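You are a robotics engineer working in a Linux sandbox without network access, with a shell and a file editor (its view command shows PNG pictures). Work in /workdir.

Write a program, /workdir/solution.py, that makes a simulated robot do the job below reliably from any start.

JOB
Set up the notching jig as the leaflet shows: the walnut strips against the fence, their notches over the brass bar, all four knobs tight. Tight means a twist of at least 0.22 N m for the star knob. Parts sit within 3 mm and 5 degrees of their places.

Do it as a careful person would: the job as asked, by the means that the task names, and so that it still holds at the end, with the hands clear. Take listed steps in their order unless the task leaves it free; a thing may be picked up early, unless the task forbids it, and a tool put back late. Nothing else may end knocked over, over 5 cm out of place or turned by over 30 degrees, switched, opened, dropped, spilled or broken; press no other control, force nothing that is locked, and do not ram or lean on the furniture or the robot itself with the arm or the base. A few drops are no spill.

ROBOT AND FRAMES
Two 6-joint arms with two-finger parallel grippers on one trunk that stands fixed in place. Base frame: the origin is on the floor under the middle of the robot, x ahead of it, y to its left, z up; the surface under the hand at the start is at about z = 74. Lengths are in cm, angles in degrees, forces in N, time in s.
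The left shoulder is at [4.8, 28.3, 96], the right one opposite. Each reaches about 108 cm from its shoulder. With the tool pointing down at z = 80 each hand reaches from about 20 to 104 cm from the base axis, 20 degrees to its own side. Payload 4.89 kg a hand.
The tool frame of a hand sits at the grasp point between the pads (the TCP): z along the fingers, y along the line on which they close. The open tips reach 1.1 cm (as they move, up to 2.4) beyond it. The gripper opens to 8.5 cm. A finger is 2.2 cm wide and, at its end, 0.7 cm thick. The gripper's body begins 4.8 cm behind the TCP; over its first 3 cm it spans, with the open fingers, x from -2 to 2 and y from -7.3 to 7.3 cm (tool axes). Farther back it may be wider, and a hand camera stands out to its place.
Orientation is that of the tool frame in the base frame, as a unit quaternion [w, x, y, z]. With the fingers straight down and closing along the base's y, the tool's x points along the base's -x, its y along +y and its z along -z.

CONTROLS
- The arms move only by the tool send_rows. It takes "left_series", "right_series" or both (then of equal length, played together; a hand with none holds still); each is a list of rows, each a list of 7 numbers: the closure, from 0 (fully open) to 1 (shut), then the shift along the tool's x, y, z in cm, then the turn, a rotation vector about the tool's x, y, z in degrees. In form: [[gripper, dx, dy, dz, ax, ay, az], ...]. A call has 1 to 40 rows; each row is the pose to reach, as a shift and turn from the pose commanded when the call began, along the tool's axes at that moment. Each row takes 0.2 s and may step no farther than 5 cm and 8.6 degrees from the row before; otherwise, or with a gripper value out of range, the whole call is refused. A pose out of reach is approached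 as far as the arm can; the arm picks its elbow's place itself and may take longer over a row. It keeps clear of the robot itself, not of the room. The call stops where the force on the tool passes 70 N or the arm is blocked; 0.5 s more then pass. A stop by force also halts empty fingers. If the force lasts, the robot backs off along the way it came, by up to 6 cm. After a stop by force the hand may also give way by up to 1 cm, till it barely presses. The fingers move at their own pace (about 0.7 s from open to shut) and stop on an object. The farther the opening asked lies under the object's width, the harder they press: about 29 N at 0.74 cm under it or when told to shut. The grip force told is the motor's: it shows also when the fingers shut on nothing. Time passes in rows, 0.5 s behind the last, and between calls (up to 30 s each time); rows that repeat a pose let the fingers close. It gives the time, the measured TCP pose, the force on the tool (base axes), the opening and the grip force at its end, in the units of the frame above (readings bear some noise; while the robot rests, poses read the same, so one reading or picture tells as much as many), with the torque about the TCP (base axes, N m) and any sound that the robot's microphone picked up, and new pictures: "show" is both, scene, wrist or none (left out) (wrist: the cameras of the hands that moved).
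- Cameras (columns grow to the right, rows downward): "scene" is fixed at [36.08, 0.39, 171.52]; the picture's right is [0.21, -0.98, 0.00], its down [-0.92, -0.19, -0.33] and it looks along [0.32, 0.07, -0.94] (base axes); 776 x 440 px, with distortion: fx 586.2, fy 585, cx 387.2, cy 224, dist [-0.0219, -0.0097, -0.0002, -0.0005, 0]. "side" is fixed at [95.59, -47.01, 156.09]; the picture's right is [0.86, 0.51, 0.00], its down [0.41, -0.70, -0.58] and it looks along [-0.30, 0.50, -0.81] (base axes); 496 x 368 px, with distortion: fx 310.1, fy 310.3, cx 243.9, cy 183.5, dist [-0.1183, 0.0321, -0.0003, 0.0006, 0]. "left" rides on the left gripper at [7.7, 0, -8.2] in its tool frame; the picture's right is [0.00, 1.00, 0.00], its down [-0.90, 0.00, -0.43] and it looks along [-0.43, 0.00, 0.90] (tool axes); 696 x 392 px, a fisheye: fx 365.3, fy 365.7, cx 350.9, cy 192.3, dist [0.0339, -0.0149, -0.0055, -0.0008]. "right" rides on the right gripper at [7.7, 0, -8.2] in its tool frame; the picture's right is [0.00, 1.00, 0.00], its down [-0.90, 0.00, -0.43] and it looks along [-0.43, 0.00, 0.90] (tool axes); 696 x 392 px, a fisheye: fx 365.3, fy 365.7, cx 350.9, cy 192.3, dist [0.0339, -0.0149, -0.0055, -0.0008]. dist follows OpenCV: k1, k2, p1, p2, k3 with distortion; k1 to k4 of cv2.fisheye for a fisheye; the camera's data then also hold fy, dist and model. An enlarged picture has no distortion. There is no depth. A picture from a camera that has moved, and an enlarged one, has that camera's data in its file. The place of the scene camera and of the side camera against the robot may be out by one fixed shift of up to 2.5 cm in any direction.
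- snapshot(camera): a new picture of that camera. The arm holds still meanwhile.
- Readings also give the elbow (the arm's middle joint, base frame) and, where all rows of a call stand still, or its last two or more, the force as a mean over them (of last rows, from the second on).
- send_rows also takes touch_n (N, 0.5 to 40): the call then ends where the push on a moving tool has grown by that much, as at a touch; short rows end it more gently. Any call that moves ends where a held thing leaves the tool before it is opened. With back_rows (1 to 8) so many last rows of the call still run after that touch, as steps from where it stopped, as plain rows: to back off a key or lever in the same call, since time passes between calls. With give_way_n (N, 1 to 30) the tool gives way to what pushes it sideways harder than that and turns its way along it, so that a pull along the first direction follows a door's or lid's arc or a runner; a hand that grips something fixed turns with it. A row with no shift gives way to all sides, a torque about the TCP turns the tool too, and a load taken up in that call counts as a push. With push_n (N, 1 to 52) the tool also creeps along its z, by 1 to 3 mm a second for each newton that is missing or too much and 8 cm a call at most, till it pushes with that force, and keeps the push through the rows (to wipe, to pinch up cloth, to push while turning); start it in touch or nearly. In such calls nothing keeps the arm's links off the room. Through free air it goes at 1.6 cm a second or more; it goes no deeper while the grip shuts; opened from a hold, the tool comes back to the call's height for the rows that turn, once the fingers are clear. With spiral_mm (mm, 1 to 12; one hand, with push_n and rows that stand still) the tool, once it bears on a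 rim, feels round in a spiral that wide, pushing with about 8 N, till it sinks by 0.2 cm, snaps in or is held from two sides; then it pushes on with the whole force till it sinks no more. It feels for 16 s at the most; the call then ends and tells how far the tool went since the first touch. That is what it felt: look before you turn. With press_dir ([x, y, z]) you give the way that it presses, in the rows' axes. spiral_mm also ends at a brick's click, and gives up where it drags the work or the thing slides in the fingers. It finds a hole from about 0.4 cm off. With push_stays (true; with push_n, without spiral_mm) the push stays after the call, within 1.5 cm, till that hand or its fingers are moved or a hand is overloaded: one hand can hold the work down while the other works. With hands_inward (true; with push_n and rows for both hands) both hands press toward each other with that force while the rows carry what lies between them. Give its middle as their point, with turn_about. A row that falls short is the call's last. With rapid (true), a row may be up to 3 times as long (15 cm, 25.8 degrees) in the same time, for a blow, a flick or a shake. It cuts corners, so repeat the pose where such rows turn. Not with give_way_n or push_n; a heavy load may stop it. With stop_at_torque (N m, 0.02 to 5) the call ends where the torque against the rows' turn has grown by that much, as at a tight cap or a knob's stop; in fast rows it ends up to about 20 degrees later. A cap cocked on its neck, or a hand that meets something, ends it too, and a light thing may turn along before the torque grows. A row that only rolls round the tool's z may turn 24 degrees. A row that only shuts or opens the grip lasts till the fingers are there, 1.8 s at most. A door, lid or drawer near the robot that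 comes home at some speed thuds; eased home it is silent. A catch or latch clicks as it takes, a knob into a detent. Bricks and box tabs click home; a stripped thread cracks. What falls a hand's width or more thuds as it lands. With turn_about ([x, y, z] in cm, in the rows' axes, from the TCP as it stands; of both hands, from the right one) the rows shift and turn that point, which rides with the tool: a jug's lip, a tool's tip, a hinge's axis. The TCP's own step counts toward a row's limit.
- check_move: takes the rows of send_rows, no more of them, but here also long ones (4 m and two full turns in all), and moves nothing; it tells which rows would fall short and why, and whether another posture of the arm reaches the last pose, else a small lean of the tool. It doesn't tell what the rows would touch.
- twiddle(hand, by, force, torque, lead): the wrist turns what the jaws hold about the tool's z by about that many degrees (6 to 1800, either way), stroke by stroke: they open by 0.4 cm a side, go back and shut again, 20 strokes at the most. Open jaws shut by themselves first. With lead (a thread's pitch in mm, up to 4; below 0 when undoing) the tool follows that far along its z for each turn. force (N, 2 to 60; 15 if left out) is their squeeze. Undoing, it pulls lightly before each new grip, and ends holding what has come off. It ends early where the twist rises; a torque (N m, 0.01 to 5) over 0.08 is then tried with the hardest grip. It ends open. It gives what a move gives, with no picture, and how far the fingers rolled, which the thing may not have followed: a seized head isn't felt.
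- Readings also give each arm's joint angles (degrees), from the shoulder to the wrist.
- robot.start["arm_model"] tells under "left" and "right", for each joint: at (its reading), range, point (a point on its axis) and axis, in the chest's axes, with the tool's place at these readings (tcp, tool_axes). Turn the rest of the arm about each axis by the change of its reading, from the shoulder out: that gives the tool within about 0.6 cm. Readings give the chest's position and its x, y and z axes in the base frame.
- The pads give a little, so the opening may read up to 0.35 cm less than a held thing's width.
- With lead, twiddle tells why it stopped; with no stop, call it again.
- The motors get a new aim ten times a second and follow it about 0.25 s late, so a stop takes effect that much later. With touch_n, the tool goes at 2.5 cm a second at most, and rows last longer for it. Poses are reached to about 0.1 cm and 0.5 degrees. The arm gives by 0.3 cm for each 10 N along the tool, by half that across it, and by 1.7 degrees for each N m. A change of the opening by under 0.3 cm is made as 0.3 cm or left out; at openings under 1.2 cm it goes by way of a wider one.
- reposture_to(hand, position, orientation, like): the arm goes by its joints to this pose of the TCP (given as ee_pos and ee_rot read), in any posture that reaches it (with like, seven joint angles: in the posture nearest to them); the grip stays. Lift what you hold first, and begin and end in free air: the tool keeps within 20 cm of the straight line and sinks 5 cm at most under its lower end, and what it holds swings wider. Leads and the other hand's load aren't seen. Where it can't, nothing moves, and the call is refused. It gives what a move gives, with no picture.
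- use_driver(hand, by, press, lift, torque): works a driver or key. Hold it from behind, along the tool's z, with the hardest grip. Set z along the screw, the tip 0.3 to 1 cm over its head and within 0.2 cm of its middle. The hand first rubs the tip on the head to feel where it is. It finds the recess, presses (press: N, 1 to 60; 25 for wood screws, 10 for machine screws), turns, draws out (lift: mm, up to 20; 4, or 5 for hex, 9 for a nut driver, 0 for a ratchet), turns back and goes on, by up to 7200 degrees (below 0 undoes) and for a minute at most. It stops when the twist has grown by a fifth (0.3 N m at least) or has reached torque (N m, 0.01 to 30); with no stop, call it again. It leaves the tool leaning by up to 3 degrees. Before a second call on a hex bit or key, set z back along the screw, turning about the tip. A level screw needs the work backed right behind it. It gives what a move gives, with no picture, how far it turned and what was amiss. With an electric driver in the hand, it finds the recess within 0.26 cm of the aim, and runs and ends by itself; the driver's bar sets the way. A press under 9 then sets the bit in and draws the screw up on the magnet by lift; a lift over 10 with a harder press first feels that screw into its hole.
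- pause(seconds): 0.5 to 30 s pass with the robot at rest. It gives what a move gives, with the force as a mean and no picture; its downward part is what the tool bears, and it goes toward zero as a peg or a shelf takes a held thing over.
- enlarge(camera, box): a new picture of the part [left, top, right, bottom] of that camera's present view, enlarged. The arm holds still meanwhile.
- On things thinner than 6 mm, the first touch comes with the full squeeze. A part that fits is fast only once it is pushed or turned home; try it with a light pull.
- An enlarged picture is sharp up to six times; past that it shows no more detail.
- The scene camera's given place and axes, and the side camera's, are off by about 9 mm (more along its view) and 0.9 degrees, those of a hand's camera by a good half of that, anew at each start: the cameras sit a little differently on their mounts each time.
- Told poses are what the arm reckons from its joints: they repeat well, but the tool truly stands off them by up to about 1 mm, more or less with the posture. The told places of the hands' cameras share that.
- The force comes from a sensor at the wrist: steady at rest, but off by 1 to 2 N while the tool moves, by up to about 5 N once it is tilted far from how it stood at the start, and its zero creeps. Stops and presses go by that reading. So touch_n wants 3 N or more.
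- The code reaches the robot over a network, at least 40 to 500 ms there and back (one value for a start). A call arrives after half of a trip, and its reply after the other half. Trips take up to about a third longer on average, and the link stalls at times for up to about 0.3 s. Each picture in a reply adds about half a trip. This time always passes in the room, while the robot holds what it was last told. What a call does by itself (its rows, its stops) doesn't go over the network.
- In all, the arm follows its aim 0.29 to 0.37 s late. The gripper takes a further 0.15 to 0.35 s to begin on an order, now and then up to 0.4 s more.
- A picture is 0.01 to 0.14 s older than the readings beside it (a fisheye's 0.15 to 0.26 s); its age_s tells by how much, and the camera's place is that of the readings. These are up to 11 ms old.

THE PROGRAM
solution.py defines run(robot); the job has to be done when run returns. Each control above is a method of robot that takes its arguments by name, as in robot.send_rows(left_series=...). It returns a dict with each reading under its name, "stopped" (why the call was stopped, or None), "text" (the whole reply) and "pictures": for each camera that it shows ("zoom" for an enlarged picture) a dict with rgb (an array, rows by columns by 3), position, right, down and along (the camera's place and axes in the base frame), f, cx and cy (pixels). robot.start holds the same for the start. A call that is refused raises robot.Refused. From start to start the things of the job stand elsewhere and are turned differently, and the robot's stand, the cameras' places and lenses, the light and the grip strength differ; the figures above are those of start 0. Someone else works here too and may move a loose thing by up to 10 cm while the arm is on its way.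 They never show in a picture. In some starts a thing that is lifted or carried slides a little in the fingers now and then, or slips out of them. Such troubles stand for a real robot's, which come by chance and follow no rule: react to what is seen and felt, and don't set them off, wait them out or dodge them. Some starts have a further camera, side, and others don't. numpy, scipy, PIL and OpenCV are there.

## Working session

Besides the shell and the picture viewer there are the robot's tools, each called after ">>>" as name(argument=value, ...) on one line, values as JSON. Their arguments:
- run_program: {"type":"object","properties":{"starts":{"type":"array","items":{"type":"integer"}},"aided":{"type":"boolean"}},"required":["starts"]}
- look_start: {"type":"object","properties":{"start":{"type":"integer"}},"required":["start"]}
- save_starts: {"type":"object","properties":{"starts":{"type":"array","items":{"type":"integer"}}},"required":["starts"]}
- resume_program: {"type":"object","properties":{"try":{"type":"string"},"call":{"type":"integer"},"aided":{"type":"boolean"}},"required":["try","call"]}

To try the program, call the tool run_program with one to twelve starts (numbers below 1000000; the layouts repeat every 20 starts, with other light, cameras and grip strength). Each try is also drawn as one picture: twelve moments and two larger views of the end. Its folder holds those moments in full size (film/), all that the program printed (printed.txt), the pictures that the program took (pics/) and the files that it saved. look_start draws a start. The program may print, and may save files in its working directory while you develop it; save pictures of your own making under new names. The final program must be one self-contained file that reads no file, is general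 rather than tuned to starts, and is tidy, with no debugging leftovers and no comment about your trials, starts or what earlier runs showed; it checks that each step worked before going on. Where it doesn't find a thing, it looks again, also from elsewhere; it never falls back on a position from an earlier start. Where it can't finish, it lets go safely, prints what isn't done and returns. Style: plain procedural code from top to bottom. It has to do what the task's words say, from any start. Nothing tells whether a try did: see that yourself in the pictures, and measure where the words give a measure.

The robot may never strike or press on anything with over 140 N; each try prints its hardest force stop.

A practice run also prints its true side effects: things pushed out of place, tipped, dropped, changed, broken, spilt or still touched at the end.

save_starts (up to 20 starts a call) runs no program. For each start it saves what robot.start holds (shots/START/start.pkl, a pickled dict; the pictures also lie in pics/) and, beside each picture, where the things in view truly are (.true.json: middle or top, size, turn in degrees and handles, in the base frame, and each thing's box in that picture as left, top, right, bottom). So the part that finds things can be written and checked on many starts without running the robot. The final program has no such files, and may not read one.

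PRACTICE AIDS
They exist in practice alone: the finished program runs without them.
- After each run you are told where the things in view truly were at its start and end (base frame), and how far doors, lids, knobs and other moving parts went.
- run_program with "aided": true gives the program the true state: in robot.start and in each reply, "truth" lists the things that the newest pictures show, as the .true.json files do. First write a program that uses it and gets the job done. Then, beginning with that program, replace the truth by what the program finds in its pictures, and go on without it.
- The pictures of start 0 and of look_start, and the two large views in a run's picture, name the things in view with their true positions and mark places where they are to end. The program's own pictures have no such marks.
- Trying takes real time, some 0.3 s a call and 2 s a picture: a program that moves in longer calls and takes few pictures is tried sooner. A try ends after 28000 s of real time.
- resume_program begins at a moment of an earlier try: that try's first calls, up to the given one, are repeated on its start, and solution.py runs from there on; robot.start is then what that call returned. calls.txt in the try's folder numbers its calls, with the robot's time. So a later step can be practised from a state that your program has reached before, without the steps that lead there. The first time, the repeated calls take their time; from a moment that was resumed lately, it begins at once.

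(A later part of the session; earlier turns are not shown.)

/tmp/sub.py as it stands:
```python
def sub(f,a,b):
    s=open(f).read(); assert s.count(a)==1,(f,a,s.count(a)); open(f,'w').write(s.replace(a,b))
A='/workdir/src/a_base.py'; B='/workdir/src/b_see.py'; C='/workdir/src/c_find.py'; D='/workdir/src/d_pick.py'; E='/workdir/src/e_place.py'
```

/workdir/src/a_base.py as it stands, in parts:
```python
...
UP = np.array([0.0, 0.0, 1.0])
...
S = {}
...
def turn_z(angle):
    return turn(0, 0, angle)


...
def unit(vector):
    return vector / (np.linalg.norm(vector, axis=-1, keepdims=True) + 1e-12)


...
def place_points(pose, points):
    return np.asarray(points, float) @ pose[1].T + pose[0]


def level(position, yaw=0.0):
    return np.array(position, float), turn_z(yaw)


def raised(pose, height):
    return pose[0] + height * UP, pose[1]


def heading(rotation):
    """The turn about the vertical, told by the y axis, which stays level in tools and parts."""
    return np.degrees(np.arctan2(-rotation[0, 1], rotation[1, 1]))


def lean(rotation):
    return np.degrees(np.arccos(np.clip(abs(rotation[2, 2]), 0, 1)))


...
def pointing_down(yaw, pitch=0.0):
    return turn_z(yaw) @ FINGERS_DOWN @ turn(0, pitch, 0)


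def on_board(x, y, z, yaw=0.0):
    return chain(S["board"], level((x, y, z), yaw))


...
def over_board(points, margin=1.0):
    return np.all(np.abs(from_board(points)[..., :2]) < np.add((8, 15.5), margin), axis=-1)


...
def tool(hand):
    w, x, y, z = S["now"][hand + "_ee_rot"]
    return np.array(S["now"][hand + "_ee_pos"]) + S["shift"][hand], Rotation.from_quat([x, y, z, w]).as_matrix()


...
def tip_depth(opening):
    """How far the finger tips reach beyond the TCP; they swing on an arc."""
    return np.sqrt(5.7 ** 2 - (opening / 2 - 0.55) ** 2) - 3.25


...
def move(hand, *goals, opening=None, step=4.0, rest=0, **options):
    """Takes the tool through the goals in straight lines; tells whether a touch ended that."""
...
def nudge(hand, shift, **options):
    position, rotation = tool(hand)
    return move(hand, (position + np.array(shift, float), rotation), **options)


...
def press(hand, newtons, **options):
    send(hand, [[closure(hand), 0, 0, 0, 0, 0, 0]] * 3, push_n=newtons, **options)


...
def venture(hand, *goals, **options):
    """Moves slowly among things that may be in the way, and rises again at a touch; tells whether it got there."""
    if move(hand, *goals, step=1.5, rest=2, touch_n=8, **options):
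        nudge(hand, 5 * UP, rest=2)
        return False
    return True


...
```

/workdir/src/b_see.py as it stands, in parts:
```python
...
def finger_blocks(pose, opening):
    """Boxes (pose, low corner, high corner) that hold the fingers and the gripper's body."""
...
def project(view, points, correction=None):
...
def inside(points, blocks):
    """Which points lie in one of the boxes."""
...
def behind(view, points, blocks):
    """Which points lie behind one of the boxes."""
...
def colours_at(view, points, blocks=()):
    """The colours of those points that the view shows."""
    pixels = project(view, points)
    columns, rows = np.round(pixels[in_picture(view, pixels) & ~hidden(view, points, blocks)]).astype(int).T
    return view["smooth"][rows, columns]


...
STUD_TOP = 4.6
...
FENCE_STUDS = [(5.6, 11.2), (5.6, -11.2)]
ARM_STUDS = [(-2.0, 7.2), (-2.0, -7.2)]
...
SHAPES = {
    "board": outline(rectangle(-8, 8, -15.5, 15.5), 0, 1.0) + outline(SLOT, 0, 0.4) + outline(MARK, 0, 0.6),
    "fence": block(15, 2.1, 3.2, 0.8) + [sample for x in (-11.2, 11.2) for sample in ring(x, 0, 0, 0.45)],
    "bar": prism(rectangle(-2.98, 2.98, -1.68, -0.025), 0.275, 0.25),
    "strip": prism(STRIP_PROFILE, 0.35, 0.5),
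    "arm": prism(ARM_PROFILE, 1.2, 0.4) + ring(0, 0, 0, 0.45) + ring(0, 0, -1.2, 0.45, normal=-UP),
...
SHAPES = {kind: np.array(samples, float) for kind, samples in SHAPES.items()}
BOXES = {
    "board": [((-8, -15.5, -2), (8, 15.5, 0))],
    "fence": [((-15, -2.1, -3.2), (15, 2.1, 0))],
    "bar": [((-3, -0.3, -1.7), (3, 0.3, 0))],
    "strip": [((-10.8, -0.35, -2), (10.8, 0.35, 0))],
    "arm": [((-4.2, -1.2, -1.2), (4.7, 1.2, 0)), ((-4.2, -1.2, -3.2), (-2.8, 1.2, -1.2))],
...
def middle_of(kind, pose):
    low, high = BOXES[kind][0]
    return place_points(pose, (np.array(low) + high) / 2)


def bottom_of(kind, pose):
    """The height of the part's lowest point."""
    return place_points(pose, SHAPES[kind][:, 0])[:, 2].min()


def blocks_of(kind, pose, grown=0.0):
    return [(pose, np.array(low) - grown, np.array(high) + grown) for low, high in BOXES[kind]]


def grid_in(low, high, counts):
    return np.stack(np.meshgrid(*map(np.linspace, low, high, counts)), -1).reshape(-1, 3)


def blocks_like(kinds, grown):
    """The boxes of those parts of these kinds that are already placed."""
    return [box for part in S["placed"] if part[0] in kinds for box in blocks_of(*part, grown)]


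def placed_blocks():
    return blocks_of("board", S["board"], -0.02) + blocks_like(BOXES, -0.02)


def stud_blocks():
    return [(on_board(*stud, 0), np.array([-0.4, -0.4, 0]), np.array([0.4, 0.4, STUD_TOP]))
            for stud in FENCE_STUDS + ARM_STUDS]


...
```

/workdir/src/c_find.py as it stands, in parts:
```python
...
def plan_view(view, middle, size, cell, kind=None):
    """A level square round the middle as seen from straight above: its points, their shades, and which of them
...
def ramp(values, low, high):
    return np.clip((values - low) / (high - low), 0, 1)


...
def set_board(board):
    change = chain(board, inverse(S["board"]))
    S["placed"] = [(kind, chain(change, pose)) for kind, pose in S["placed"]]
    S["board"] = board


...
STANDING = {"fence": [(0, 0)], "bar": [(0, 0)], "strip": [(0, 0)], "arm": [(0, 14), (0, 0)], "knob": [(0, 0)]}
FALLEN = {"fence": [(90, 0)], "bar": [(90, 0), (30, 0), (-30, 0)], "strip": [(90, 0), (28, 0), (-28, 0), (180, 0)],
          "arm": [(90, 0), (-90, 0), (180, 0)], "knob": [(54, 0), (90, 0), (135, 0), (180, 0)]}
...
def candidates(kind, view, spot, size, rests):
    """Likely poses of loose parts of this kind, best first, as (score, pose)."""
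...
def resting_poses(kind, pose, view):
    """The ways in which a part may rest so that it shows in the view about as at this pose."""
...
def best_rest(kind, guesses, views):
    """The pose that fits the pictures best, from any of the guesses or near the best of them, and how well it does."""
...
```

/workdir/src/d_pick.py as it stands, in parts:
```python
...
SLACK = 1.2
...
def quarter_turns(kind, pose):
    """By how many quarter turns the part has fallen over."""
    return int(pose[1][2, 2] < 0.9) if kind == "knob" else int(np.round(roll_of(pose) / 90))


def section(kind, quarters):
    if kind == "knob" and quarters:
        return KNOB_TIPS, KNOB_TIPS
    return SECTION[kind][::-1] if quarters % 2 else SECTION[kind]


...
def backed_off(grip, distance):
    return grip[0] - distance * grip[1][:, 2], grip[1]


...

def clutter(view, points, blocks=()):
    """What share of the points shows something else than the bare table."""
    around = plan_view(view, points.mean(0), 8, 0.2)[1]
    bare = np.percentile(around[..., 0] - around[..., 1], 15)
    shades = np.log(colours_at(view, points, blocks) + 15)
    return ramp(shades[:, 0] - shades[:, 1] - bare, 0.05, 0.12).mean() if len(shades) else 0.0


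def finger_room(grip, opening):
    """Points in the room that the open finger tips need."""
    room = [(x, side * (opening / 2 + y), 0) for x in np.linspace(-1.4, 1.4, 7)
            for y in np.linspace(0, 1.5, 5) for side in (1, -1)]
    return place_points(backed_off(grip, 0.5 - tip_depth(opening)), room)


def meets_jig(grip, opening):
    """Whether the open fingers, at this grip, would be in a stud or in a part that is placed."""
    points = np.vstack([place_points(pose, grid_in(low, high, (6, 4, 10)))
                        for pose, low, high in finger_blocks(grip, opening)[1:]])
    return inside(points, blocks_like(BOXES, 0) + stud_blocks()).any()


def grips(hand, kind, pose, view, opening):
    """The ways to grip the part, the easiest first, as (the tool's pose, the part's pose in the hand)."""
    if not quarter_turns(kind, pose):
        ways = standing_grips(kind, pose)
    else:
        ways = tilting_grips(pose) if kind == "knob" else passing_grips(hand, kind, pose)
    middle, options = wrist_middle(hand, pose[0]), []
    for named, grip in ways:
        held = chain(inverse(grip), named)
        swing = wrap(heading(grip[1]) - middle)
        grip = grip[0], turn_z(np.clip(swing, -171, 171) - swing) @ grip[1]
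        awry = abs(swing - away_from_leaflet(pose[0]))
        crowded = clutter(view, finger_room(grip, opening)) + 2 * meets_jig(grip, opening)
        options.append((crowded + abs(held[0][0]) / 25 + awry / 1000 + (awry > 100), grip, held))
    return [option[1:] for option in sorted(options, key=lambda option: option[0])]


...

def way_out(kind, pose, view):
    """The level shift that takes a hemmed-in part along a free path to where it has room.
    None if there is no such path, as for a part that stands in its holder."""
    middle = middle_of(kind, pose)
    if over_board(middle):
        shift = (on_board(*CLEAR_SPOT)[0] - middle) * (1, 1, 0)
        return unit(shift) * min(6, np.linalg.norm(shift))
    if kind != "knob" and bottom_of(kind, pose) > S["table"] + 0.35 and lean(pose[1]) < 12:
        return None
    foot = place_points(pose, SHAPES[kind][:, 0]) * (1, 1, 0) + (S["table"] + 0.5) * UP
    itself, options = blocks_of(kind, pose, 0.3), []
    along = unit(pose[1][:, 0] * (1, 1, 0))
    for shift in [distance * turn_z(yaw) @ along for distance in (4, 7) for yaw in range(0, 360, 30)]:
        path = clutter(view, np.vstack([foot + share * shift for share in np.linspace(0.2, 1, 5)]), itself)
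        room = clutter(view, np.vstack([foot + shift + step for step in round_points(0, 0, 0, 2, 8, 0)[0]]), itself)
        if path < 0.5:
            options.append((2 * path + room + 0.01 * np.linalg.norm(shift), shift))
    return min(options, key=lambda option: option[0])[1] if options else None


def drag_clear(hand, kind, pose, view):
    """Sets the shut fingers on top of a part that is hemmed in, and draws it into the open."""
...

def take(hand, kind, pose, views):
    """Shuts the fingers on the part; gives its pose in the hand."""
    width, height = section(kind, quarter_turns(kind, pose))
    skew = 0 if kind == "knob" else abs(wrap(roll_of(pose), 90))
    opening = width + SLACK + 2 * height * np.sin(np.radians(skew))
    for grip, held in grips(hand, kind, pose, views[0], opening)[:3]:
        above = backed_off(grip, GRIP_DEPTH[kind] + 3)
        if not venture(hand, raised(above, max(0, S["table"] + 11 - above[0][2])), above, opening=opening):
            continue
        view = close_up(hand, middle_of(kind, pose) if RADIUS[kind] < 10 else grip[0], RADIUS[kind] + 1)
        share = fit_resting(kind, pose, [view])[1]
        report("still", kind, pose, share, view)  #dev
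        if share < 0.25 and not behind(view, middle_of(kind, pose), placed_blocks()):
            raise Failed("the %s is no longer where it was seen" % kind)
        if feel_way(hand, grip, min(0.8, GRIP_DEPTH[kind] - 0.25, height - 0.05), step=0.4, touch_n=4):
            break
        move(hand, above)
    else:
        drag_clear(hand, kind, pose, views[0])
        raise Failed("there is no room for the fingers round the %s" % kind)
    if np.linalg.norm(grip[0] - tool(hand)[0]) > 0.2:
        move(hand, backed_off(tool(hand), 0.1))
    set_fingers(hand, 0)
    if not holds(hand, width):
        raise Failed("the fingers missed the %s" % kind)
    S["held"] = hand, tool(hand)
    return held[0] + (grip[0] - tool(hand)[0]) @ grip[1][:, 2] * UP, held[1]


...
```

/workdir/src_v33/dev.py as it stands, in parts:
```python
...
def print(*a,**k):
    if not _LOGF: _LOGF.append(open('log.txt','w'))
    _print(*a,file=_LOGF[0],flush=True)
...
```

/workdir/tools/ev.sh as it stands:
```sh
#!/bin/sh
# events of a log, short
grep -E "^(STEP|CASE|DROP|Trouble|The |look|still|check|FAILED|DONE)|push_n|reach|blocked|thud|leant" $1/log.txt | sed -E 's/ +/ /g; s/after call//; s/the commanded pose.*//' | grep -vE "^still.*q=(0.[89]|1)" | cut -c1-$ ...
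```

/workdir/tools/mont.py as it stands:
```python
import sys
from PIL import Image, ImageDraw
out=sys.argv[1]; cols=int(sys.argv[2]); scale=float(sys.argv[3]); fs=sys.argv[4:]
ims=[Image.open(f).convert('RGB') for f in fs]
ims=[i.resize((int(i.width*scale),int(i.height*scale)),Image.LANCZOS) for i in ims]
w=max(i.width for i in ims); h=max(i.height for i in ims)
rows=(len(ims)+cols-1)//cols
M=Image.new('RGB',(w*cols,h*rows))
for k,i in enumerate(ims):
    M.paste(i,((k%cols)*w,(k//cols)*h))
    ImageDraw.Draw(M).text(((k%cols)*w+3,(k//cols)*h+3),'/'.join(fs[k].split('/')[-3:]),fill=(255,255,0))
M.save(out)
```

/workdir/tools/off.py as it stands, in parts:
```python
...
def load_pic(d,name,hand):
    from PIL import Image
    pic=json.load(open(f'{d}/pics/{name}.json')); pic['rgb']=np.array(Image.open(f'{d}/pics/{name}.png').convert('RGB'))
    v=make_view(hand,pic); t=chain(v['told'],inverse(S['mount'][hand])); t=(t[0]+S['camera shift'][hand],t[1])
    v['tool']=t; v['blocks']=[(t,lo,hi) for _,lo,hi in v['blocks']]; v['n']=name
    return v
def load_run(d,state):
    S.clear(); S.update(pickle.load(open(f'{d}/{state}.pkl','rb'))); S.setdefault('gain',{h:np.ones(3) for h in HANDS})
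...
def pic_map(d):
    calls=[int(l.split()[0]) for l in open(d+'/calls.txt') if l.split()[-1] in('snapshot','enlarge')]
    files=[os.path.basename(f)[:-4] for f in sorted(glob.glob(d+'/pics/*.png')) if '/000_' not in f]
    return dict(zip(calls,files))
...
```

```bash
cd /workdir; sh tools/ev.sh runs/035_start166 140 | grep -v push_n | grep -v "^still" | sed -n '/STEP 2/,$p' | head -60; grep -E "^board " runs/035_start166/log.txt | cut -c1-60; ls runs/035_start166/t*_scene.jpg | sed 's/.*\///' | tr '\n' ' '
```

```text
STEP 2 a knob on the fence  128 clock 307.9
look #134 knob [ 66.42 -31.34 76.44] y33.75 t[0.33 0.73] q=0.89 [1. 0.33] ERR[ 0.02 -0.04 0.04] -0
Trouble: there is no room for the fingers round the knob.
look #166 knob [ 74.87 -18.91 82.49] y-6.42 t[-6.25 2.02] q=0.04 [ 0.12 -6.26] ERR[6.77 8.89 6.09] 20
look #172 knob [ 68.11 -27.8 76.39] y-26.20 t[-0.28 0.18] q=0.82 [ 0.91 -0.28] ERR[ 0.01 -0. -0.01] -0
DROPPING knob 0.54
Trouble: dropped on purpose.
look #194 knob [ 75.4 -19.36 81.67] y-0.26 t[-4.62 23.08] q=0.05 [ 0.13 -5.09] ERR[11.6 5.24 4.77] 16
look #200 knob [ 63.4 -25.79 75.89] y-59.83 t[85.13 34.21] q=0.71 [ 0.87 89.94] ERR[-0.4 -1.19 -1.01] 16
look #217 knob [63.86 -7.13 78.43] y24.47 t[0.11 0.83] q=0.93 [1. 0.11] ERR[-0.04 -0.03 0.03] -1
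check #268 knob [ 75.96 -18.76 81.63] y-4.92 t[-0.11 0.4 ] q=0.94 d=[0.02 0.02 0.03] y-0.12 t[-0.11 0.4 ] 0.94 ERR[-0.04 -0.06 0.03] 0
STEP 3 the brass bar  268 clock 683.6
look #275 bar [48.24 18.25 75.63] y27.01 t[ 0.6 -0.43] q=0.85 [0.99 0.6 ] ERR[ 0.04 -0.05 -0.02] 0
DROPPING bar 0.66
Trouble: dropped on purpose.
look #297 bar [70.89 -7.51 77.25] y1.72 t[ -0.04 -13.2 ] q=0.29 [ 0.64 -0.04] ERR[ 7.69 -8.81 -0.4 ] -6
look #303 bar [63.15 1.27 77.72] y8.76 t[ 0.38 -0.33] q=0.93 [0.96 0.38] ERR[-0.05 -0.03 0.07] 1
check #323 bar [70.88 -7.52 77.02] y-0.15 t[0.1 0.2] q=0.92 d=[-0.02 -0.01 0.22] y0.57 t[0.1 0.21] 1.0 ERR[-0.02 -0.02 0.17] -0
STEP 4 strip 1  323 clock 798.7
look #330 strip [69.52 13.33 76.67] y-0.08 t[-1.06 0.14] q=0.84 [ 0.97 -1.06] ERR[ 0.02 -0.07 -0.03] -0
DROPPING strip 0.01
Trouble: dropped on purpose.
look #352 strip [72.7 -8.23 78.16] y88.35 t[4.49 1.69] q=0.13 [0.18 4.5 ] ERR[ 3.5 -17.53 2.86] 89
look #358 strip [69.2 8.26 74.35] y-1.20 t[87.49 0.15] q=0.93 [ 0.8 87.49] ERR[ 0. -1.04 -0.95] -0
Trouble: there is no room for the fingers round the strip.
look #391 strip [72.8 -7.5 77.96] y88.50 t[0.49 1.48] q=0.11 [0.17 0.49] ERR[ 0.3 -16.8 2.66] 90
look #397 strip [72.54 8.26 74.47] y-1.07 t[84.07 0.07] q=0.91 [ 0.81 84.07] ERR[ 0.04 -1.04 -0.83] -0
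Trouble: there is no room for the fingers round the strip.
look #430 strip [71.91 -7.83 77.96] y91.52 t[0.47 0.95] q=0.10 [0.19 0.47] ERR[ -0.49 -17.43 2.66] -88
look #436 strip [72.44 8.54 74.33] y-140.74 t[ 37.12 104.72] q=0.94 [ 0.85 90.01] ERR[ 0.04 -1.06 -0.97] 39
Trouble: there is no room for the fingers round the strip.
look #469 strip [72.14 -7.22 77.94] y90.81 t[ 2.78 -1.22] q=0.12 [0.2 2.79] ERR[ -0.06 -17.32 2.64] 90
look #475 strip [72.26 9.15 74.23] y178.49 t[ 2.51 -131.15] q=0.82 [ 0.76 94.76] ERR[ 0.06 -0.95 -1.07] -3
Trouble: there is no room for the fingers round the strip.
look #508 strip [70.23 -9.45 78.75] y95.67 t[1.55 1.36] q=0.08 [0.15 1.55] ERR[ -1.77 -20.05 3.45] -85
look #514 strip [72.04 9.54 74.3 ] y-178.71 t[ 0.08 128.39] q=0.81 [ 0.92 91.04] ERR[ 0.04 -1.06 -1. ] 0
Trouble: there is no room for the fingers round the strip.
look #547 strip [69.96 -8.2 78.77] y94.99 t[0.57 1.48] q=0.09 [0.17 0.57] ERR[ 0.76 -18.7 3.47] -86
look #553 strip [69.27 9.49 74.32] y179.25 t[ 2.08 -126.62] q=0.86 [ 0.93 90.27] ERR[ 0.07 -1.01 -0.98] -2
Trouble: there is no room for the fingers round the strip.
look #586 strip [67.48 -7.45 78.36] y104.69 t[ 0.77 -1.59] q=0.08 [0.15 0.77] ERR[ -1.72 -17.95 3.06] -76
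look #592 strip [69.28 9.48 74.29] y175.30 t[ 6.3 -124.96] q=0.82 [ 0.9 90.63] ERR[ 0.08 -1.02 -1.01] -6
Trouble: there is no room for the fingers round the strip.
FAILED at 4 eight attempts came to nothing
board #72 board [70.53 -7.3  76.  ] y-0.03 t[-0. -0.] q=1.00
board #124 board [70.46 -7.48 76.  ] y-0.31 t[-0. -0.] q=0.9
board #162 board [70.49 -7.49 76.  ] y-0.39 t[-0. -0.] q=1.0
board #190 board [70.48 -7.51 76.  ] y-0.39 t[ 0. -0.] q=1.0
board #264 board [70.48 -7.5  76.  ] y-0.71 t[-0. -0.] q=1.0
board #293 board [70.51 -7.49 76.  ] y-0.73 t[ 0. -0.] q=0.9
board #319 board [70.5 -7.5 76. ] y-0.72 t[ 0. -0.] q=0.97 d
board #348 board [70.51 -7.49 76.  ] y-0.73 t[ 0.01 -0.  ] q
board #387 board [70.52 -7.48 76.  ] y-0.78 t[ 0.01 -0.  ] q
board #426 board [69.59 -7.21 76.  ] y1.98 t[0. 0.] q=0.99 d
board #465 board [69.83 -6.57 76.  ] y0.24 t[0. 0.] q=1.00 d
board #504 board [67.89 -7.75 76.  ] y5.56 t[ 0. -0.] q=0.91
board #543 board [67.92 -7.83 76.  ] y5.46 t[ 0. -0.] q=1.00
board #582 board [65.24 -8.07 76.  ] y14.55 t[-0. -0.] q=0.9
t155_scene.jpg t183_scene.jpg t286_scene.jpg t341_scene.jpg t379_scene.jpg t418_scene.jpg t457_scene.jpg t496_scene.jpg t535_scene.jpg t574_scene.jpg t614_scene.jpg 
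```

```bash
cd /workdir && d=runs/035_start166; python3 tools/mont.py /tmp/m.png 3 0.7 $d/d134_look_knob.jpg $d/d136_still_knob.jpg $d/d358_look_strip.jpg $d/d360_still_strip.jpg $d/d514_look_strip.jpg $d/d592_look_strip.jpg 2>&1 | tail -1; sed -n '/^look #134/,/^Trouble/p' $d/log.txt | cut -c1-140 | head -24;  sed -n '/^look #358/,/^Trouble/p' $d/log.txt | cut -c1-140 | head -26
```

```text
look #134 knob [ 66.42 -31.34  76.44] y33.75 t[0.33 0.73] q=0.89  [1.   0.33] ERR[ 0.02 -0.04  0.04] -0
  #135 333.3 send r {'touch_n': 8} p[ 66.5  -31.38  81.75] y-26.0 l0.7 F[-0.4  0.6  0.9] T[-0.1, -0.06, 0.01] g4.73/0.2 
still #136 knob [ 66.42 -31.34  76.44] y33.75 t[0.33 0.73] q=0.92   ERR[ 0.02 -0.04  0.04] -0
  #137 336.2 send r {'touch_n': 4} p[ 66.44 -31.44  78.18] y-26.5 l0.4 F[-0.3  0.6  1.2] T[-0.12, -0.04, 0.02] g4.73/0.3 stopped in row 11 (
  #138 337.3 send r {'touch_n': 4} p[ 66.41 -31.39  78.18] y-26.0 l0.6 F[-0.6  1.   1.8] T[-0.16, -0.03, 0.01] g4.73/0.1 stopped in row 3 (r
  #139 338.2 send r  p[ 66.45 -31.4   81.78] y-26.5 l0.7 F[-0.1  0.9  0.6] T[-0.14, -0.04, 0.01] g4.73/0.1 
  #140 342.2 send r {'touch_n': 8} p[ 66.44 -31.28  81.75] y33.8 l0.6 F[-1.3  0.7  0.6] T[-0.09, -0.18, 0.01] g4.73/0.1 
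still #141 knob [ 66.42 -31.34  76.44] y33.75 t[0.33 0.73] q=0.81   ERR[ 0.02 -0.04  0.04] -0
  #142 345.1 send r {'touch_n': 4} p[ 66.43 -31.31  78.19] y33.8 l0.7 F[-0.4  1.   1.2] T[-0.1, -0.09, 0.01] g4.73/0.3 stopped in row 11 (ri
  #143 346.1 send r {'touch_n': 4} p[ 66.47 -31.31  78.18] y33.8 l1.2 F[-0.4  0.7  1.2] T[-0.11, -0.07, 0.02] g4.73/0.0 stopped in row 3 (ri
  #144 347.0 send r  p[ 66.42 -31.35  81.73] y33.8 l0.6 F[-0.4  0.8 -0.1] T[-0.12, -0.08, 0.0] g4.73/0.0 
  #145 352.6 send r {'touch_n': 8} p[ 66.39 -31.28  81.77] y-86.1 l0.2 F[-0.5  0.5  0.4] T[-0.08, -0.08, 0.02] g4.73/0.1 
still #146 knob [ 66.42 -31.34  76.44] y33.75 t[0.33 0.73] q=0.91   ERR[ 0.02 -0.04  0.04] -0
  #147 355.6 send r {'touch_n': 4} p[ 66.43 -31.31  78.19] y-86.5 l0.2 F[-0.9  0.7  1.1] T[-0.09, -0.11, 0.01] g4.73/0.2 stopped in row 12 (
  #148 356.8 send r {'touch_n': 4} p[ 66.39 -31.32  78.19] y-86.5 l0.2 F[-0.1  0.9  1.3] T[-0.13, -0.02, 0.01] g4.73/0.4 stopped in row 3 (r
  #149 357.6 send r  p[ 66.36 -31.4   81.75] y-86.0 l0.2 F[-0.6  0.5 -0.2] T[-0.07, -0.1, 0.0] g4.73/0.1 
  #150 359.6 send r  p[ 66.46 -31.33  81.9 ] y-86.0 l0.1 F[-0.4  0.7 -0.1] T[-0.11, -0.08, 0.01] g0.0/31.4 
  #151 362.2 send r {'touch_n': 3} p[ 66.44 -31.34  78.83] y-86.0 l0.2 F[-0.7  0.5  0.5] T[-0.07, -0.11, 0.02] g0.0/30.0 stopped in row 10 (
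  #152 363.5 send r {'push_n': 4} p[ 66.43 -31.34  78.82] y-86.0 l0.1 F[-1.   0.3  3.3] T[-0.03, -0.07, 0.03] g0.0/28.6 
  #153 366.2 send r {'touch_n': 7} p[ 68.13 -27.8   78.84] y-86.1 l0.2 F[-1.8 -0.8  2.7] T[-0.03, -0.18, 0.01] g0.0/29.4 
  #154 367.2 send r  p[ 68.09 -27.76  83.68] y-86.0 l0.3 F[-0.2  0.7  0. ] T[-0.11, -0.04, 0.02] g0.0/31.5 
Trouble: there is no room for the fingers round the knob.
look #358 strip [69.2   8.26 74.35] y-1.20 t[87.49  0.15] q=0.93  [ 0.8  87.49] ERR[ 0.   -1.04 -0.95] -0
  #359 891.5 send r {'touch_n': 8} p[71.67  9.17 80.33] y178.9 l0.3 F[-0.3 -0.2  1.1] T[0.03, -0.04, 0.04] g3.33/0.1 
still #360 strip [69.2   8.26 74.35] y-1.20 t[87.49  0.15] q=1.00   ERR[ 0.   -1.04 -0.95] -0
  #361 893.6 send r {'touch_n': 4} p[71.7   9.2  78.36] y178.9 l0.3 F[0.  1.3 1.9] T[-0.22, -0.04, 0.03] g3.33/0.3 stopped in row 7 (right h
  #362 894.7 send r {'touch_n': 4} p[71.69  9.21 78.36] y178.9 l0.3 F[-0.1  1.   2. ] T[-0.21, -0.03, 0.04] g3.33/0.3 stopped in row 3 (righ
  #363 895.6 send r  p[71.69  9.1  80.35] y179.3 l0.5 F[-0.6  0.8 -0.6] T[-0.1, -0.09, 0.02] g3.33/0.1 
  #364 903.0 send r {'touch_n': 8} p[61.72  9.41 80.35] y179.0 l0.4 F[-0.4  1.2  0.3] T[-0.16, -0.07, 0.04] g3.33/0.1 
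still #365 strip [69.2   8.26 74.35] y-1.20 t[87.49  0.15] q=1.00   ERR[ 0.   -1.04 -0.95] -0
  #366 905.1 send r {'touch_n': 4} p[61.71  9.42 78.36] y179.0 l0.3 F[-0.3  0.5  1.6] T[-0.17, -0.05, 0.03] g3.33/0.1 stopped in row 8 (righ
  #367 906.2 send r {'touch_n': 4} p[61.72  9.38 78.35] y179.0 l0.3 F[-0.7  0.9  2.1] T[-0.13, -0.17, 0.03] g3.33/0.2 stopped in row 3 (righ
  #368 907.1 send r  p[61.71  9.37 80.36] y179.0 l0.4 F[-0.5  1.   0.4] T[-0.13, -0.08, 0.03] g3.33/0.0 
  #369 912.8 send r {'touch_n': 8} p[66.77  9.28 80.37] y179.0 l0.2 F[-0.6  1.1  0.9] T[-0.16, -0.1, 0.04] g3.33/0.0 
still #370 strip [69.2   8.26 74.35] y-1.20 t[87.49  0.15] q=1.00   ERR[ 0.   -1.04 -0.95] -0
  #371 915.0 send r {'touch_n': 4} p[66.75  9.3  78.37] y179.0 l0.1 F[0.  0.8 0.8] T[-0.13, -0.03, 0.05] g3.33/0.0 stopped in row 8 (right h
  #372 916.1 send r {'touch_n': 4} p[66.74  9.3  78.37] y179.0 l0.1 F[-0.2  0.8  1.3] T[-0.14, -0.03, 0.04] g3.33/0.5 stopped in row 2 (righ
  #373 916.9 send r  p[66.7   9.29 80.3 ] y179.0 l0.2 F[-0.2  0.2  0.4] T[-0.04, -0.03, 0.02] g3.33/0.1 
  #374 918.9 send r  p[69.19  9.26 80.11] y179.0 l0.3 F[-1.   1.   0.4] T[-0.14, -0.14, 0.02] g0.0/30.1 
  #375 921.6 send r {'touch_n': 3} p[69.23  9.31 77.13] y179.0 l0.1 F[-0.7  0.7  1.8] T[-0.11, -0.08, 0.03] g0.0/28.7 stopped in row 10 (rig
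  #376 922.8 send r {'push_n': 4} p[69.23  9.31 77.13] y179.0 l0.2 F[-1.   0.1  4.8] T[-0.1, -0.02, 0.04] g0.0/28.9 
  #377 925.8 send r {'touch_n': 7} p[72.98  9.25 77.14] y178.9 l0.2 F[-2.2  1.3  3.2] T[-0.14, -0.2, -0.04] g0.0/29.2 stopped in row 10 (rig
  #378 926.8 send r  p[73.    9.22 81.95] y179.0 l0.1 F[-1.2  1.  -0.6] T[-0.15, -0.19, 0.02] g0.0/29.7 
Trouble: there is no room for the fingers round the strip.
```

View /tmp/m.png

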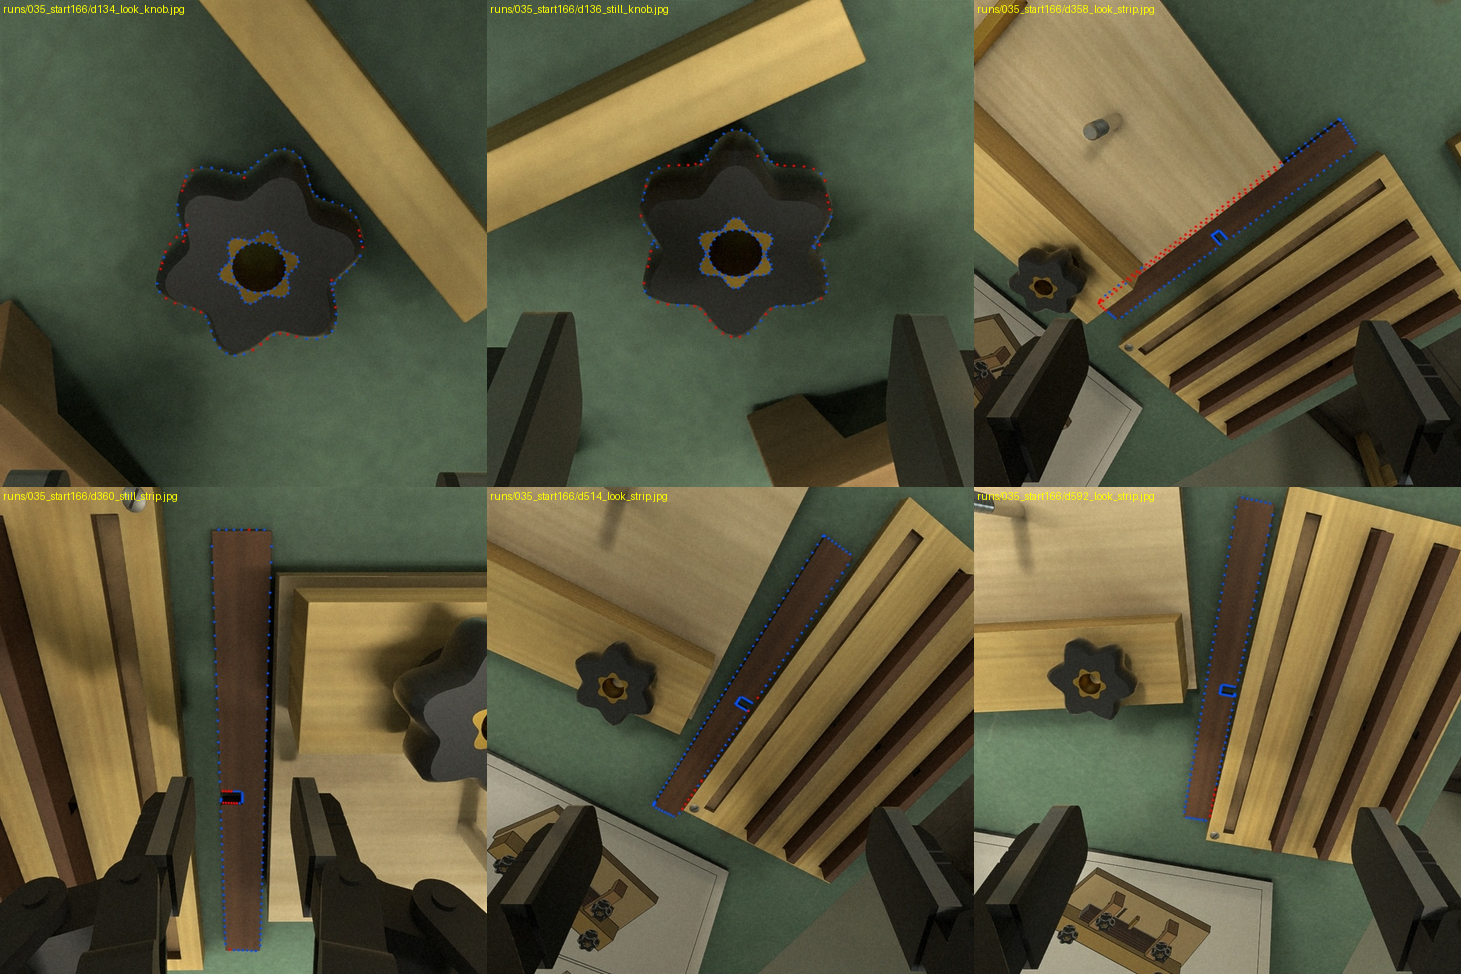

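```bash
cd /workdir && cat > /tmp/e6.py <<'EOF'
import sys; sys.path.insert(0,'/tmp')
from sub import *
sub(B,'''def stud_blocks():
    return [(on_board(*stud, 0), np.array([-0.4, -0.4, 0]), np.array([0.4, 0.4, STUD_TOP]))
            for stud in FENCE_STUDS + ARM_STUDS]
''','''def in_jig(points):
    """Which points lie in a placed part, in a stud, or well down in the board."""
    studs = [(on_board(*stud, 0), np.array([-0.4, -0.4, 0]), np.array([0.4, 0.4, STUD_TOP]))
             for stud in FENCE_STUDS + ARM_STUDS]
    return inside(points, blocks_like(BOXES, 0) + studs + blocks_of("board", raised(S["board"], -0.7)))
''')
s=open(D).read()
a=s.index('def clutter('); b=s.index('def grips(')
s=s[:a]+'''def clutter(view, points, blocks):
    """What share of the points lies beside the board and shows something else than the bare table."""
    around = plan_view(view, points.mean(0), 8, 0.4)[1]
    bare = np.percentile(around[..., 0] - around[..., 1], 15)
    shades = np.log(colours_at(view, points[~over_board(points, 0)], blocks + placed_blocks()) + 15)
    return ramp(shades[:, 0] - shades[:, 1] - bare, 0.05, 0.12).mean() if len(shades) else 0.0


def crowding(view, grip, opening, blocks):
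    """How little room the open fingers have at this grip, going by the picture and by what is known of the jig."""
    room = [(x, side * (opening / 2 + y), tip_depth(opening) - 0.5) for x in np.linspace(-1.4, 1.4, 7)
            for y in np.linspace(0, 1.5, 5) for side in (1, -1)]
    fingers = np.vstack([grid_in(low, high, (6, 4, 10)) for _, low, high in finger_blocks(grip, opening)[1:]])
    return clutter(view, place_points(grip, room), blocks) + 2 * in_jig(place_points(grip, fingers)).any()


'''+s[b:]
a=s.index('def way_out('); b=s.index('def take(')
s=s[:a]+'''def way_out(kind, pose, view, ways, opening):
    """The level shift that takes a hemmed-in part along a free path to where one of the ways to grip it has room.
    None if there is no such path, as for a part that stands in its holder."""
    middle, bottom = middle_of(kind, pose), bottom_of(kind, pose)
    aboard = over_board(middle, 0)
    if not aboard and kind != "knob" and bottom > S["table"] + 0.35 and lean(pose[1]) < 12:
        return None
    foot = place_points(pose, SHAPES[kind][:, 0]) * (1, 1, 0) + (bottom + 0.9) * UP
    itself, along, options = blocks_of(kind, pose, 0.3), unit(pose[1][:, 0] * (1, 1, 0)), []
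    for shift in [distance * turn_z(yaw) @ along for distance in (2, 4, 8) for yaw in range(0, 360, 30)]:
        path = np.vstack([foot + share * shift for share in np.linspace(0, 1, 9)[1:]])
        blocked = clutter(view, path, itself) + 10 * max(0, in_jig(path).mean() - in_jig(foot).mean())
        if blocked < 0.5 and over_board(middle + shift, -1) == aboard:
            room = min(crowding(view, (grip[0] + shift, grip[1]), opening, itself) for grip, _ in ways)
            options.append((blocked + room + 0.05 * abs(np.linalg.norm(shift) - 5) ** 0.5, shift))
    return min(options, key=lambda option: option[0])[1] if options else None


def drag(hand, kind, pose, shift):
    """Sets the shut fingers on top of the part, toward its leading end, and draws it along."""
    along, half = pose[1][:, 0], max(0, BOXES[kind][0][1][0] - 2)
    top = middle_of(kind, pose) + np.clip(shift @ along, -half, half) * along
    top[2] = place_points(pose, SHAPES[kind][:, 0])[:, 2].max()
    touching = backed_off((top, pointing_down(heading(tool(hand)[1]))), tip_depth(0))
    if venture(hand, raised(touching, 3), opening=0) and move(hand, raised(touching, -2), step=0.4, touch_n=3):
        press(hand, 4)
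        nudge(hand, shift, step=0.4, touch_n=7)
        S["last seen"] = S["last seen"] + shift
    nudge(hand, 5 * UP)


'''+s[b:]
open(D,'w').write(s)
sub(D,'''        crowded = clutter(view, finger_room(grip, opening)) + 2 * meets_jig(grip, opening)
''','''        crowded = crowding(view, grip, opening, [])
''')
sub(D,'''    for grip, held in grips(hand, kind, pose, views[0], opening)[:3]:
''','''    ways = grips(hand, kind, pose, views[0], opening)
    for grip, held in ways[:3]:
''')
sub(D,'''        drag_clear(hand, kind, pose, views[0])
''','''        shift = way_out(kind, pose, views[0], ways, opening)
        if shift is not None:
            drag(hand, kind, pose, shift)
''')
EOF
python3 /tmp/e6.py; cat > /tmp/w1.py <<'EOF'
import sys
sys.path.insert(0,'/workdir/tools')
from off import *
def case(d,st,n,hand):
    d='/workdir/runs/'+d; load_run(d,st); pm=pic_map(d)
    for l in open(d+'/log.txt'):
        m=re.match(r'board #(\d+) board \[([^\]]*)\] y(\S+)',l)
        if m and int(m.group(1))<n: set_board(level(np.array(m.group(2).split(),float),float(m.group(3))))
        if l.startswith(f'look #{n} '): break
    m=re.match(r'look #\d+ (\w+) \[([^\]]*)\] y(\S+) t\[([^\]]*)\]',l); kind=m.group(1)
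    views=[load_pic(d,pm[k],hand) for k in [k for k in pm if k<=n][-3:]]
    p=np.array(m.group(2).split(),float); sp=np.append(p[:2],75)
    opts=[q for _,q in candidates(kind,views[0],sp,5,STANDING[kind]+FALLEN[kind]) if np.linalg.norm((middle_of(kind,q)-p)[:2])<2.5][:8]
    pose,q=best_rest(kind,[r for o in opts for r in resting_poses(kind,o,views[0])],views)
    op=section(kind,quarter_turns(kind,pose))[0]+SLACK; ways=grips(hand,kind,pose,views[0],op)
    t=time.time(); w=way_out(kind,pose,views[0],ways,op); print(d[-12:],n,kind,pose[0],round(q,2),w,round(time.time()-t,1),[round(float(crowding(views[0],g,op,[])),2) for g,_ in ways])
    im=views[0]['rgb'].copy(); a=project(views[0],middle_of(kind,pose))
    if w is not None: cv2.arrowedLine(im,tuple(np.int32(a)),tuple(np.int32(project(views[0],middle_of(kind,pose)+w))),(255,0,0),2)
    x,y=np.int32(a); cv2.imwrite(f'/tmp/w_{n}.png',cv2.getRectSubPix(im,(340,340),(float(x),float(y)))[...,::-1])
os.system('rm -f /tmp/w_*.png')
for n in (75,102,156): case('033_start167','case69',n,'left')
case('033_start167','case184',190,'left')
case('033_start165',os.path.basename(sorted(glob.glob('/workdir/runs/033_start165/case*.pkl'))[0])[:-4],306,'right')
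case('028_start160','state2',216,'right')
case('035_start166','state2',134,'right')
for n in (358,436,592): case('035_start166','state4',n,'right')
case('034_start161','state5',424,'left')
case('034_start163','state1',135,'left')
EOF
python3 /tmp/w1.py; python3 tools/mont.py /tmp/m.png 4 1 /tmp/w_*.png
```

```text
033_start167 75 bar [52.13 25.2  74.22] 0.89 [-4.03  6.91  0.  ] 0.1 [0.71, 0.79]
033_start167 102 bar [50.74 26.84 74.37] 0.95 [1.96 3.49 0.  ] 0.2 [0.34, 0.7]
033_start167 156 bar [50.79 25.72 74.52] 0.93 [-6.97  3.93  0.  ] 0.2 [0.53, 0.77]
033_start167 190 strip [64.4  24.77 77.16] 0.92 None 0.0 [1.0, 1.0]
033_start165 306 arm [ 71.04 -24.87  76.19] 0.95 [-3.99 -0.33  0.  ] 0.3 [2.11, 2.25, 2.28]
028_start160 216 knob [ 70.17 -14.26  76.14] 0.79 [ 2.73 -2.92  0.  ] 0.4 [2.0]
035_start166 134 knob [ 66.42 -31.34  76.44] 0.89 [1.77 3.59 0.  ] 0.7 [0.14, 0.2, 0.45, 0.45, 0.14, 0.2]
035_start166 358 strip [69.2   8.26 74.36] 0.94 [ 8.   -0.14  0.  ] 0.4 [2.24, 2.4, 2.6, 2.53]
035_start166 436 strip [72.44  8.54 74.33] 0.94 [4.   0.01 0.  ] 0.3 [0.79, 2.51, 2.6, 2.78]
035_start166 592 strip [69.28  9.47 74.29] 0.82 [4.   0.08 0.  ] 0.3 [0.69, 0.68, 0.97, 2.75]
034_start161 424 strip [64.33 15.39 76.71] 0.9 [-1.46 -3.72  0.  ] 0.2 [0.06, 2.0, 2.0, 2.0]
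034_start163 135 knob [86.56 -1.12 73.99] 0.75 [-0.54 -7.98  0.  ] 0.4 [0.0, 0.02, 2.93, 2.89, 2.85, 2.96]
```

View /tmp/m.png

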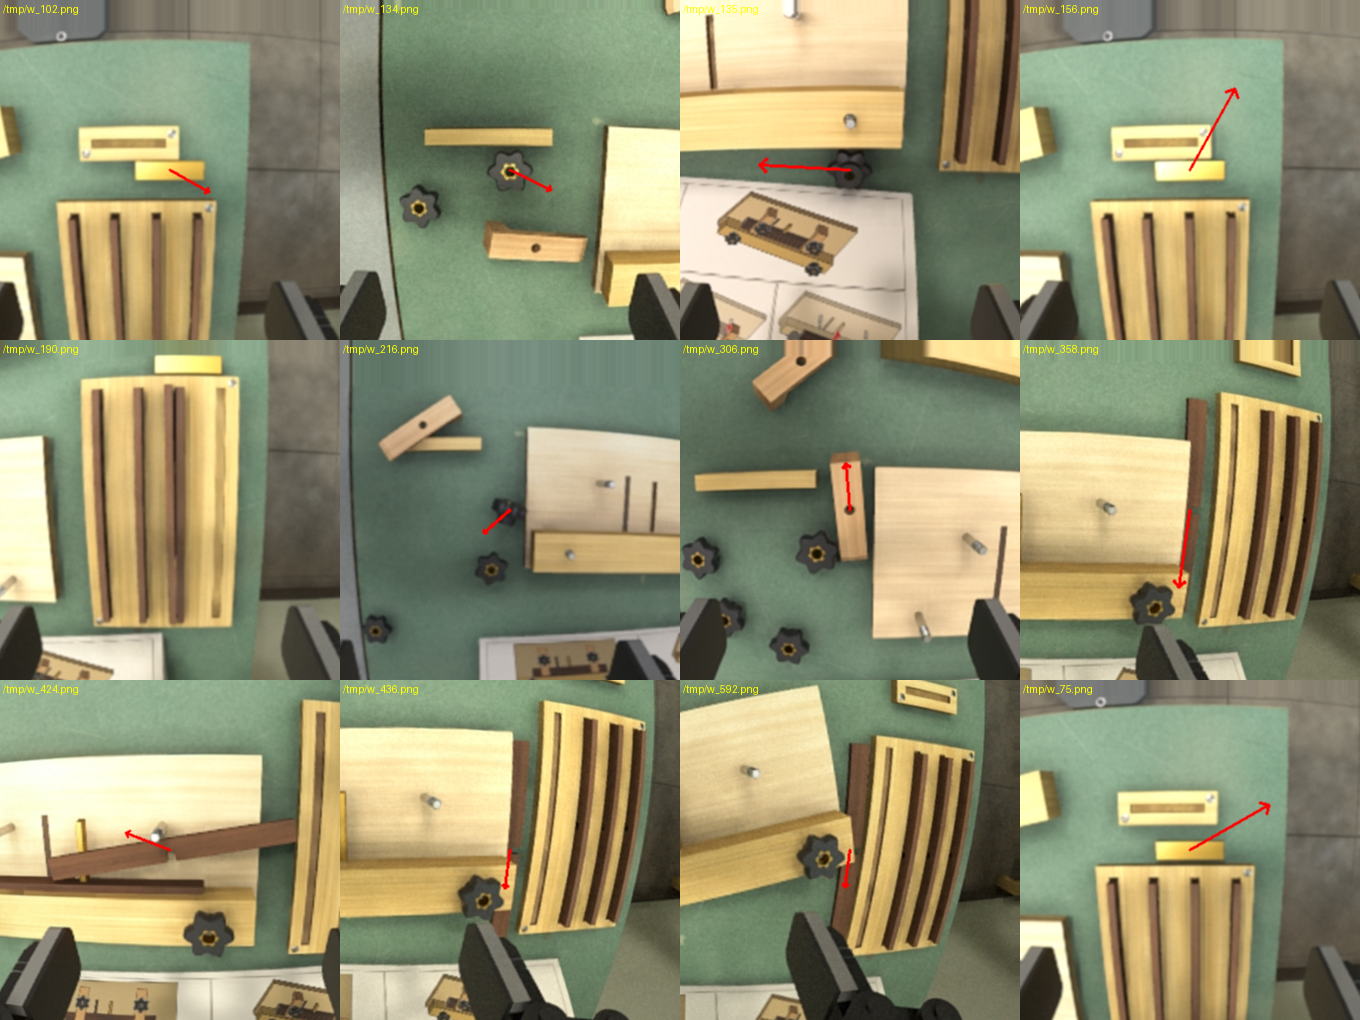

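```bash
cd /workdir && cat > /tmp/e7.py <<'EOF'
import sys; sys.path.insert(0,'/tmp')
from sub import *
s=open(D).read()
a=s.index('def clutter('); b=s.index('def crowding(')
s=s[:a]+'''def clutter(view, points, itself):
    """What share of the points shows something else than the bare table, the board or the part itself.
    Those that do not show count half."""
    around = plan_view(view, points.mean(0), 8, 0.4)[1]
    bare = np.percentile(around[..., 0] - around[..., 1], 15)
    doubtful = points[~over_board(points, 0) & ~behind(view, points, itself)]
    shades = np.log(colours_at(view, doubtful, placed_blocks()) + 15)
    taken = ramp(shades[:, 0] - shades[:, 1] - bare, 0.05, 0.12)
    return (taken.sum() + 0.5 * (len(doubtful) - len(taken))) / len(points)


'''+s[b:]
open(D,'w').write(s)
sub(D,'def crowding(view, grip, opening, blocks):','def crowding(view, grip, opening, itself):')
sub(D,'place_points(grip, room), blocks)','place_points(grip, room), itself)')
sub(D,'crowding(view, grip, opening, [])','crowding(view, grip, opening, blocks_of(kind, pose, 0.1))')
sub(D,'''        path = np.vstack([foot + share * shift for share in np.linspace(0, 1, 9)[1:]])
        blocked = clutter(view, path, itself) + 10 * max(0, in_jig(path).mean() - in_jig(foot).mean())
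        if blocked < 0.5 and over_board(middle + shift, -1) == aboard:
            room = min(crowding(view, (grip[0] + shift, grip[1]), opening, itself) for grip, _ in ways)
            options.append((blocked + room + 0.05 * abs(np.linalg.norm(shift) - 5) ** 0.5, shift))
''','''        path = [foot + share * shift for share in np.linspace(0, 1, 9)]
        if max(in_jig(stage).sum() for stage in path) > in_jig(foot).sum() or over_board(middle + shift, -1) != aboard:
            continue
        blocked = max(clutter(view, stage, itself) for stage in path)
        room = min(crowding(view, (grip[0] + shift, grip[1]), opening, itself) for grip, _ in ways)
        if blocked < 0.4:
            options.append((2 * blocked + room + 0.01 * shift[0], shift))
''')
sub(D,'for distance in (2, 4, 8) for yaw','for distance in (3, 5, 8) for yaw')
EOF
python3 /tmp/e7.py;python3 /tmp/w1.py; python3 tools/mont.py /tmp/m.png 4 0.8 /tmp/w_*.png
```

```text
033_start167 75 bar [52.13 25.2  74.22] 0.89 None 0.6 [0.71, 0.79]
033_start167 102 bar [50.74 26.84 74.37] 0.95 [-1.53  2.58  0.  ] 0.6 [0.34, 0.7]
033_start167 156 bar [50.79 25.72 74.52] 0.93 [ 0.08 -8.    0.  ] 0.6 [0.53, 0.77]
033_start167 190 strip [64.4  24.77 77.16] 0.92 None 0.0 [1.0, 1.0]
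033_start165 306 arm [ 71.04 -24.87  76.19] 0.95 [-7.97 -0.65  0.  ] 0.4 [2.07, 2.17, 2.17]
028_start160 216 knob [ 70.17 -14.26  76.14] 0.79 [-3.65 -3.42  0.  ] 0.5 [2.0]
035_start166 134 knob [ 66.42 -31.34  76.44] 0.89 [-0.2   2.99  0.  ] 1.1 [0.14, 0.2, 0.45, 0.45, 0.14, 0.2]
035_start166 358 strip [69.2   8.26 74.36] 0.94 [-5.    0.09  0.  ] 0.6 [2.12, 2.3, 2.27, 2.38]
035_start166 436 strip [72.44  8.54 74.33] 0.94 [-8.   -0.03  0.  ] 0.6 [0.65, 2.26, 2.3, 2.39]
035_start166 592 strip [69.28  9.47 74.29] 0.82 [-8.   -0.16  0.  ] 0.6 [0.64, 0.63, 0.74, 2.46]
034_start161 424 strip [64.33 15.39 76.71] 0.9 None 0.1 [0.03, 2.0, 2.0, 2.0]
034_start163 135 knob [86.56 -1.12 73.99] 0.75 [0.2  2.99 0.  ] 0.7 [0.0, 0.02, 2.63, 2.68, 2.63, 2.67]
```

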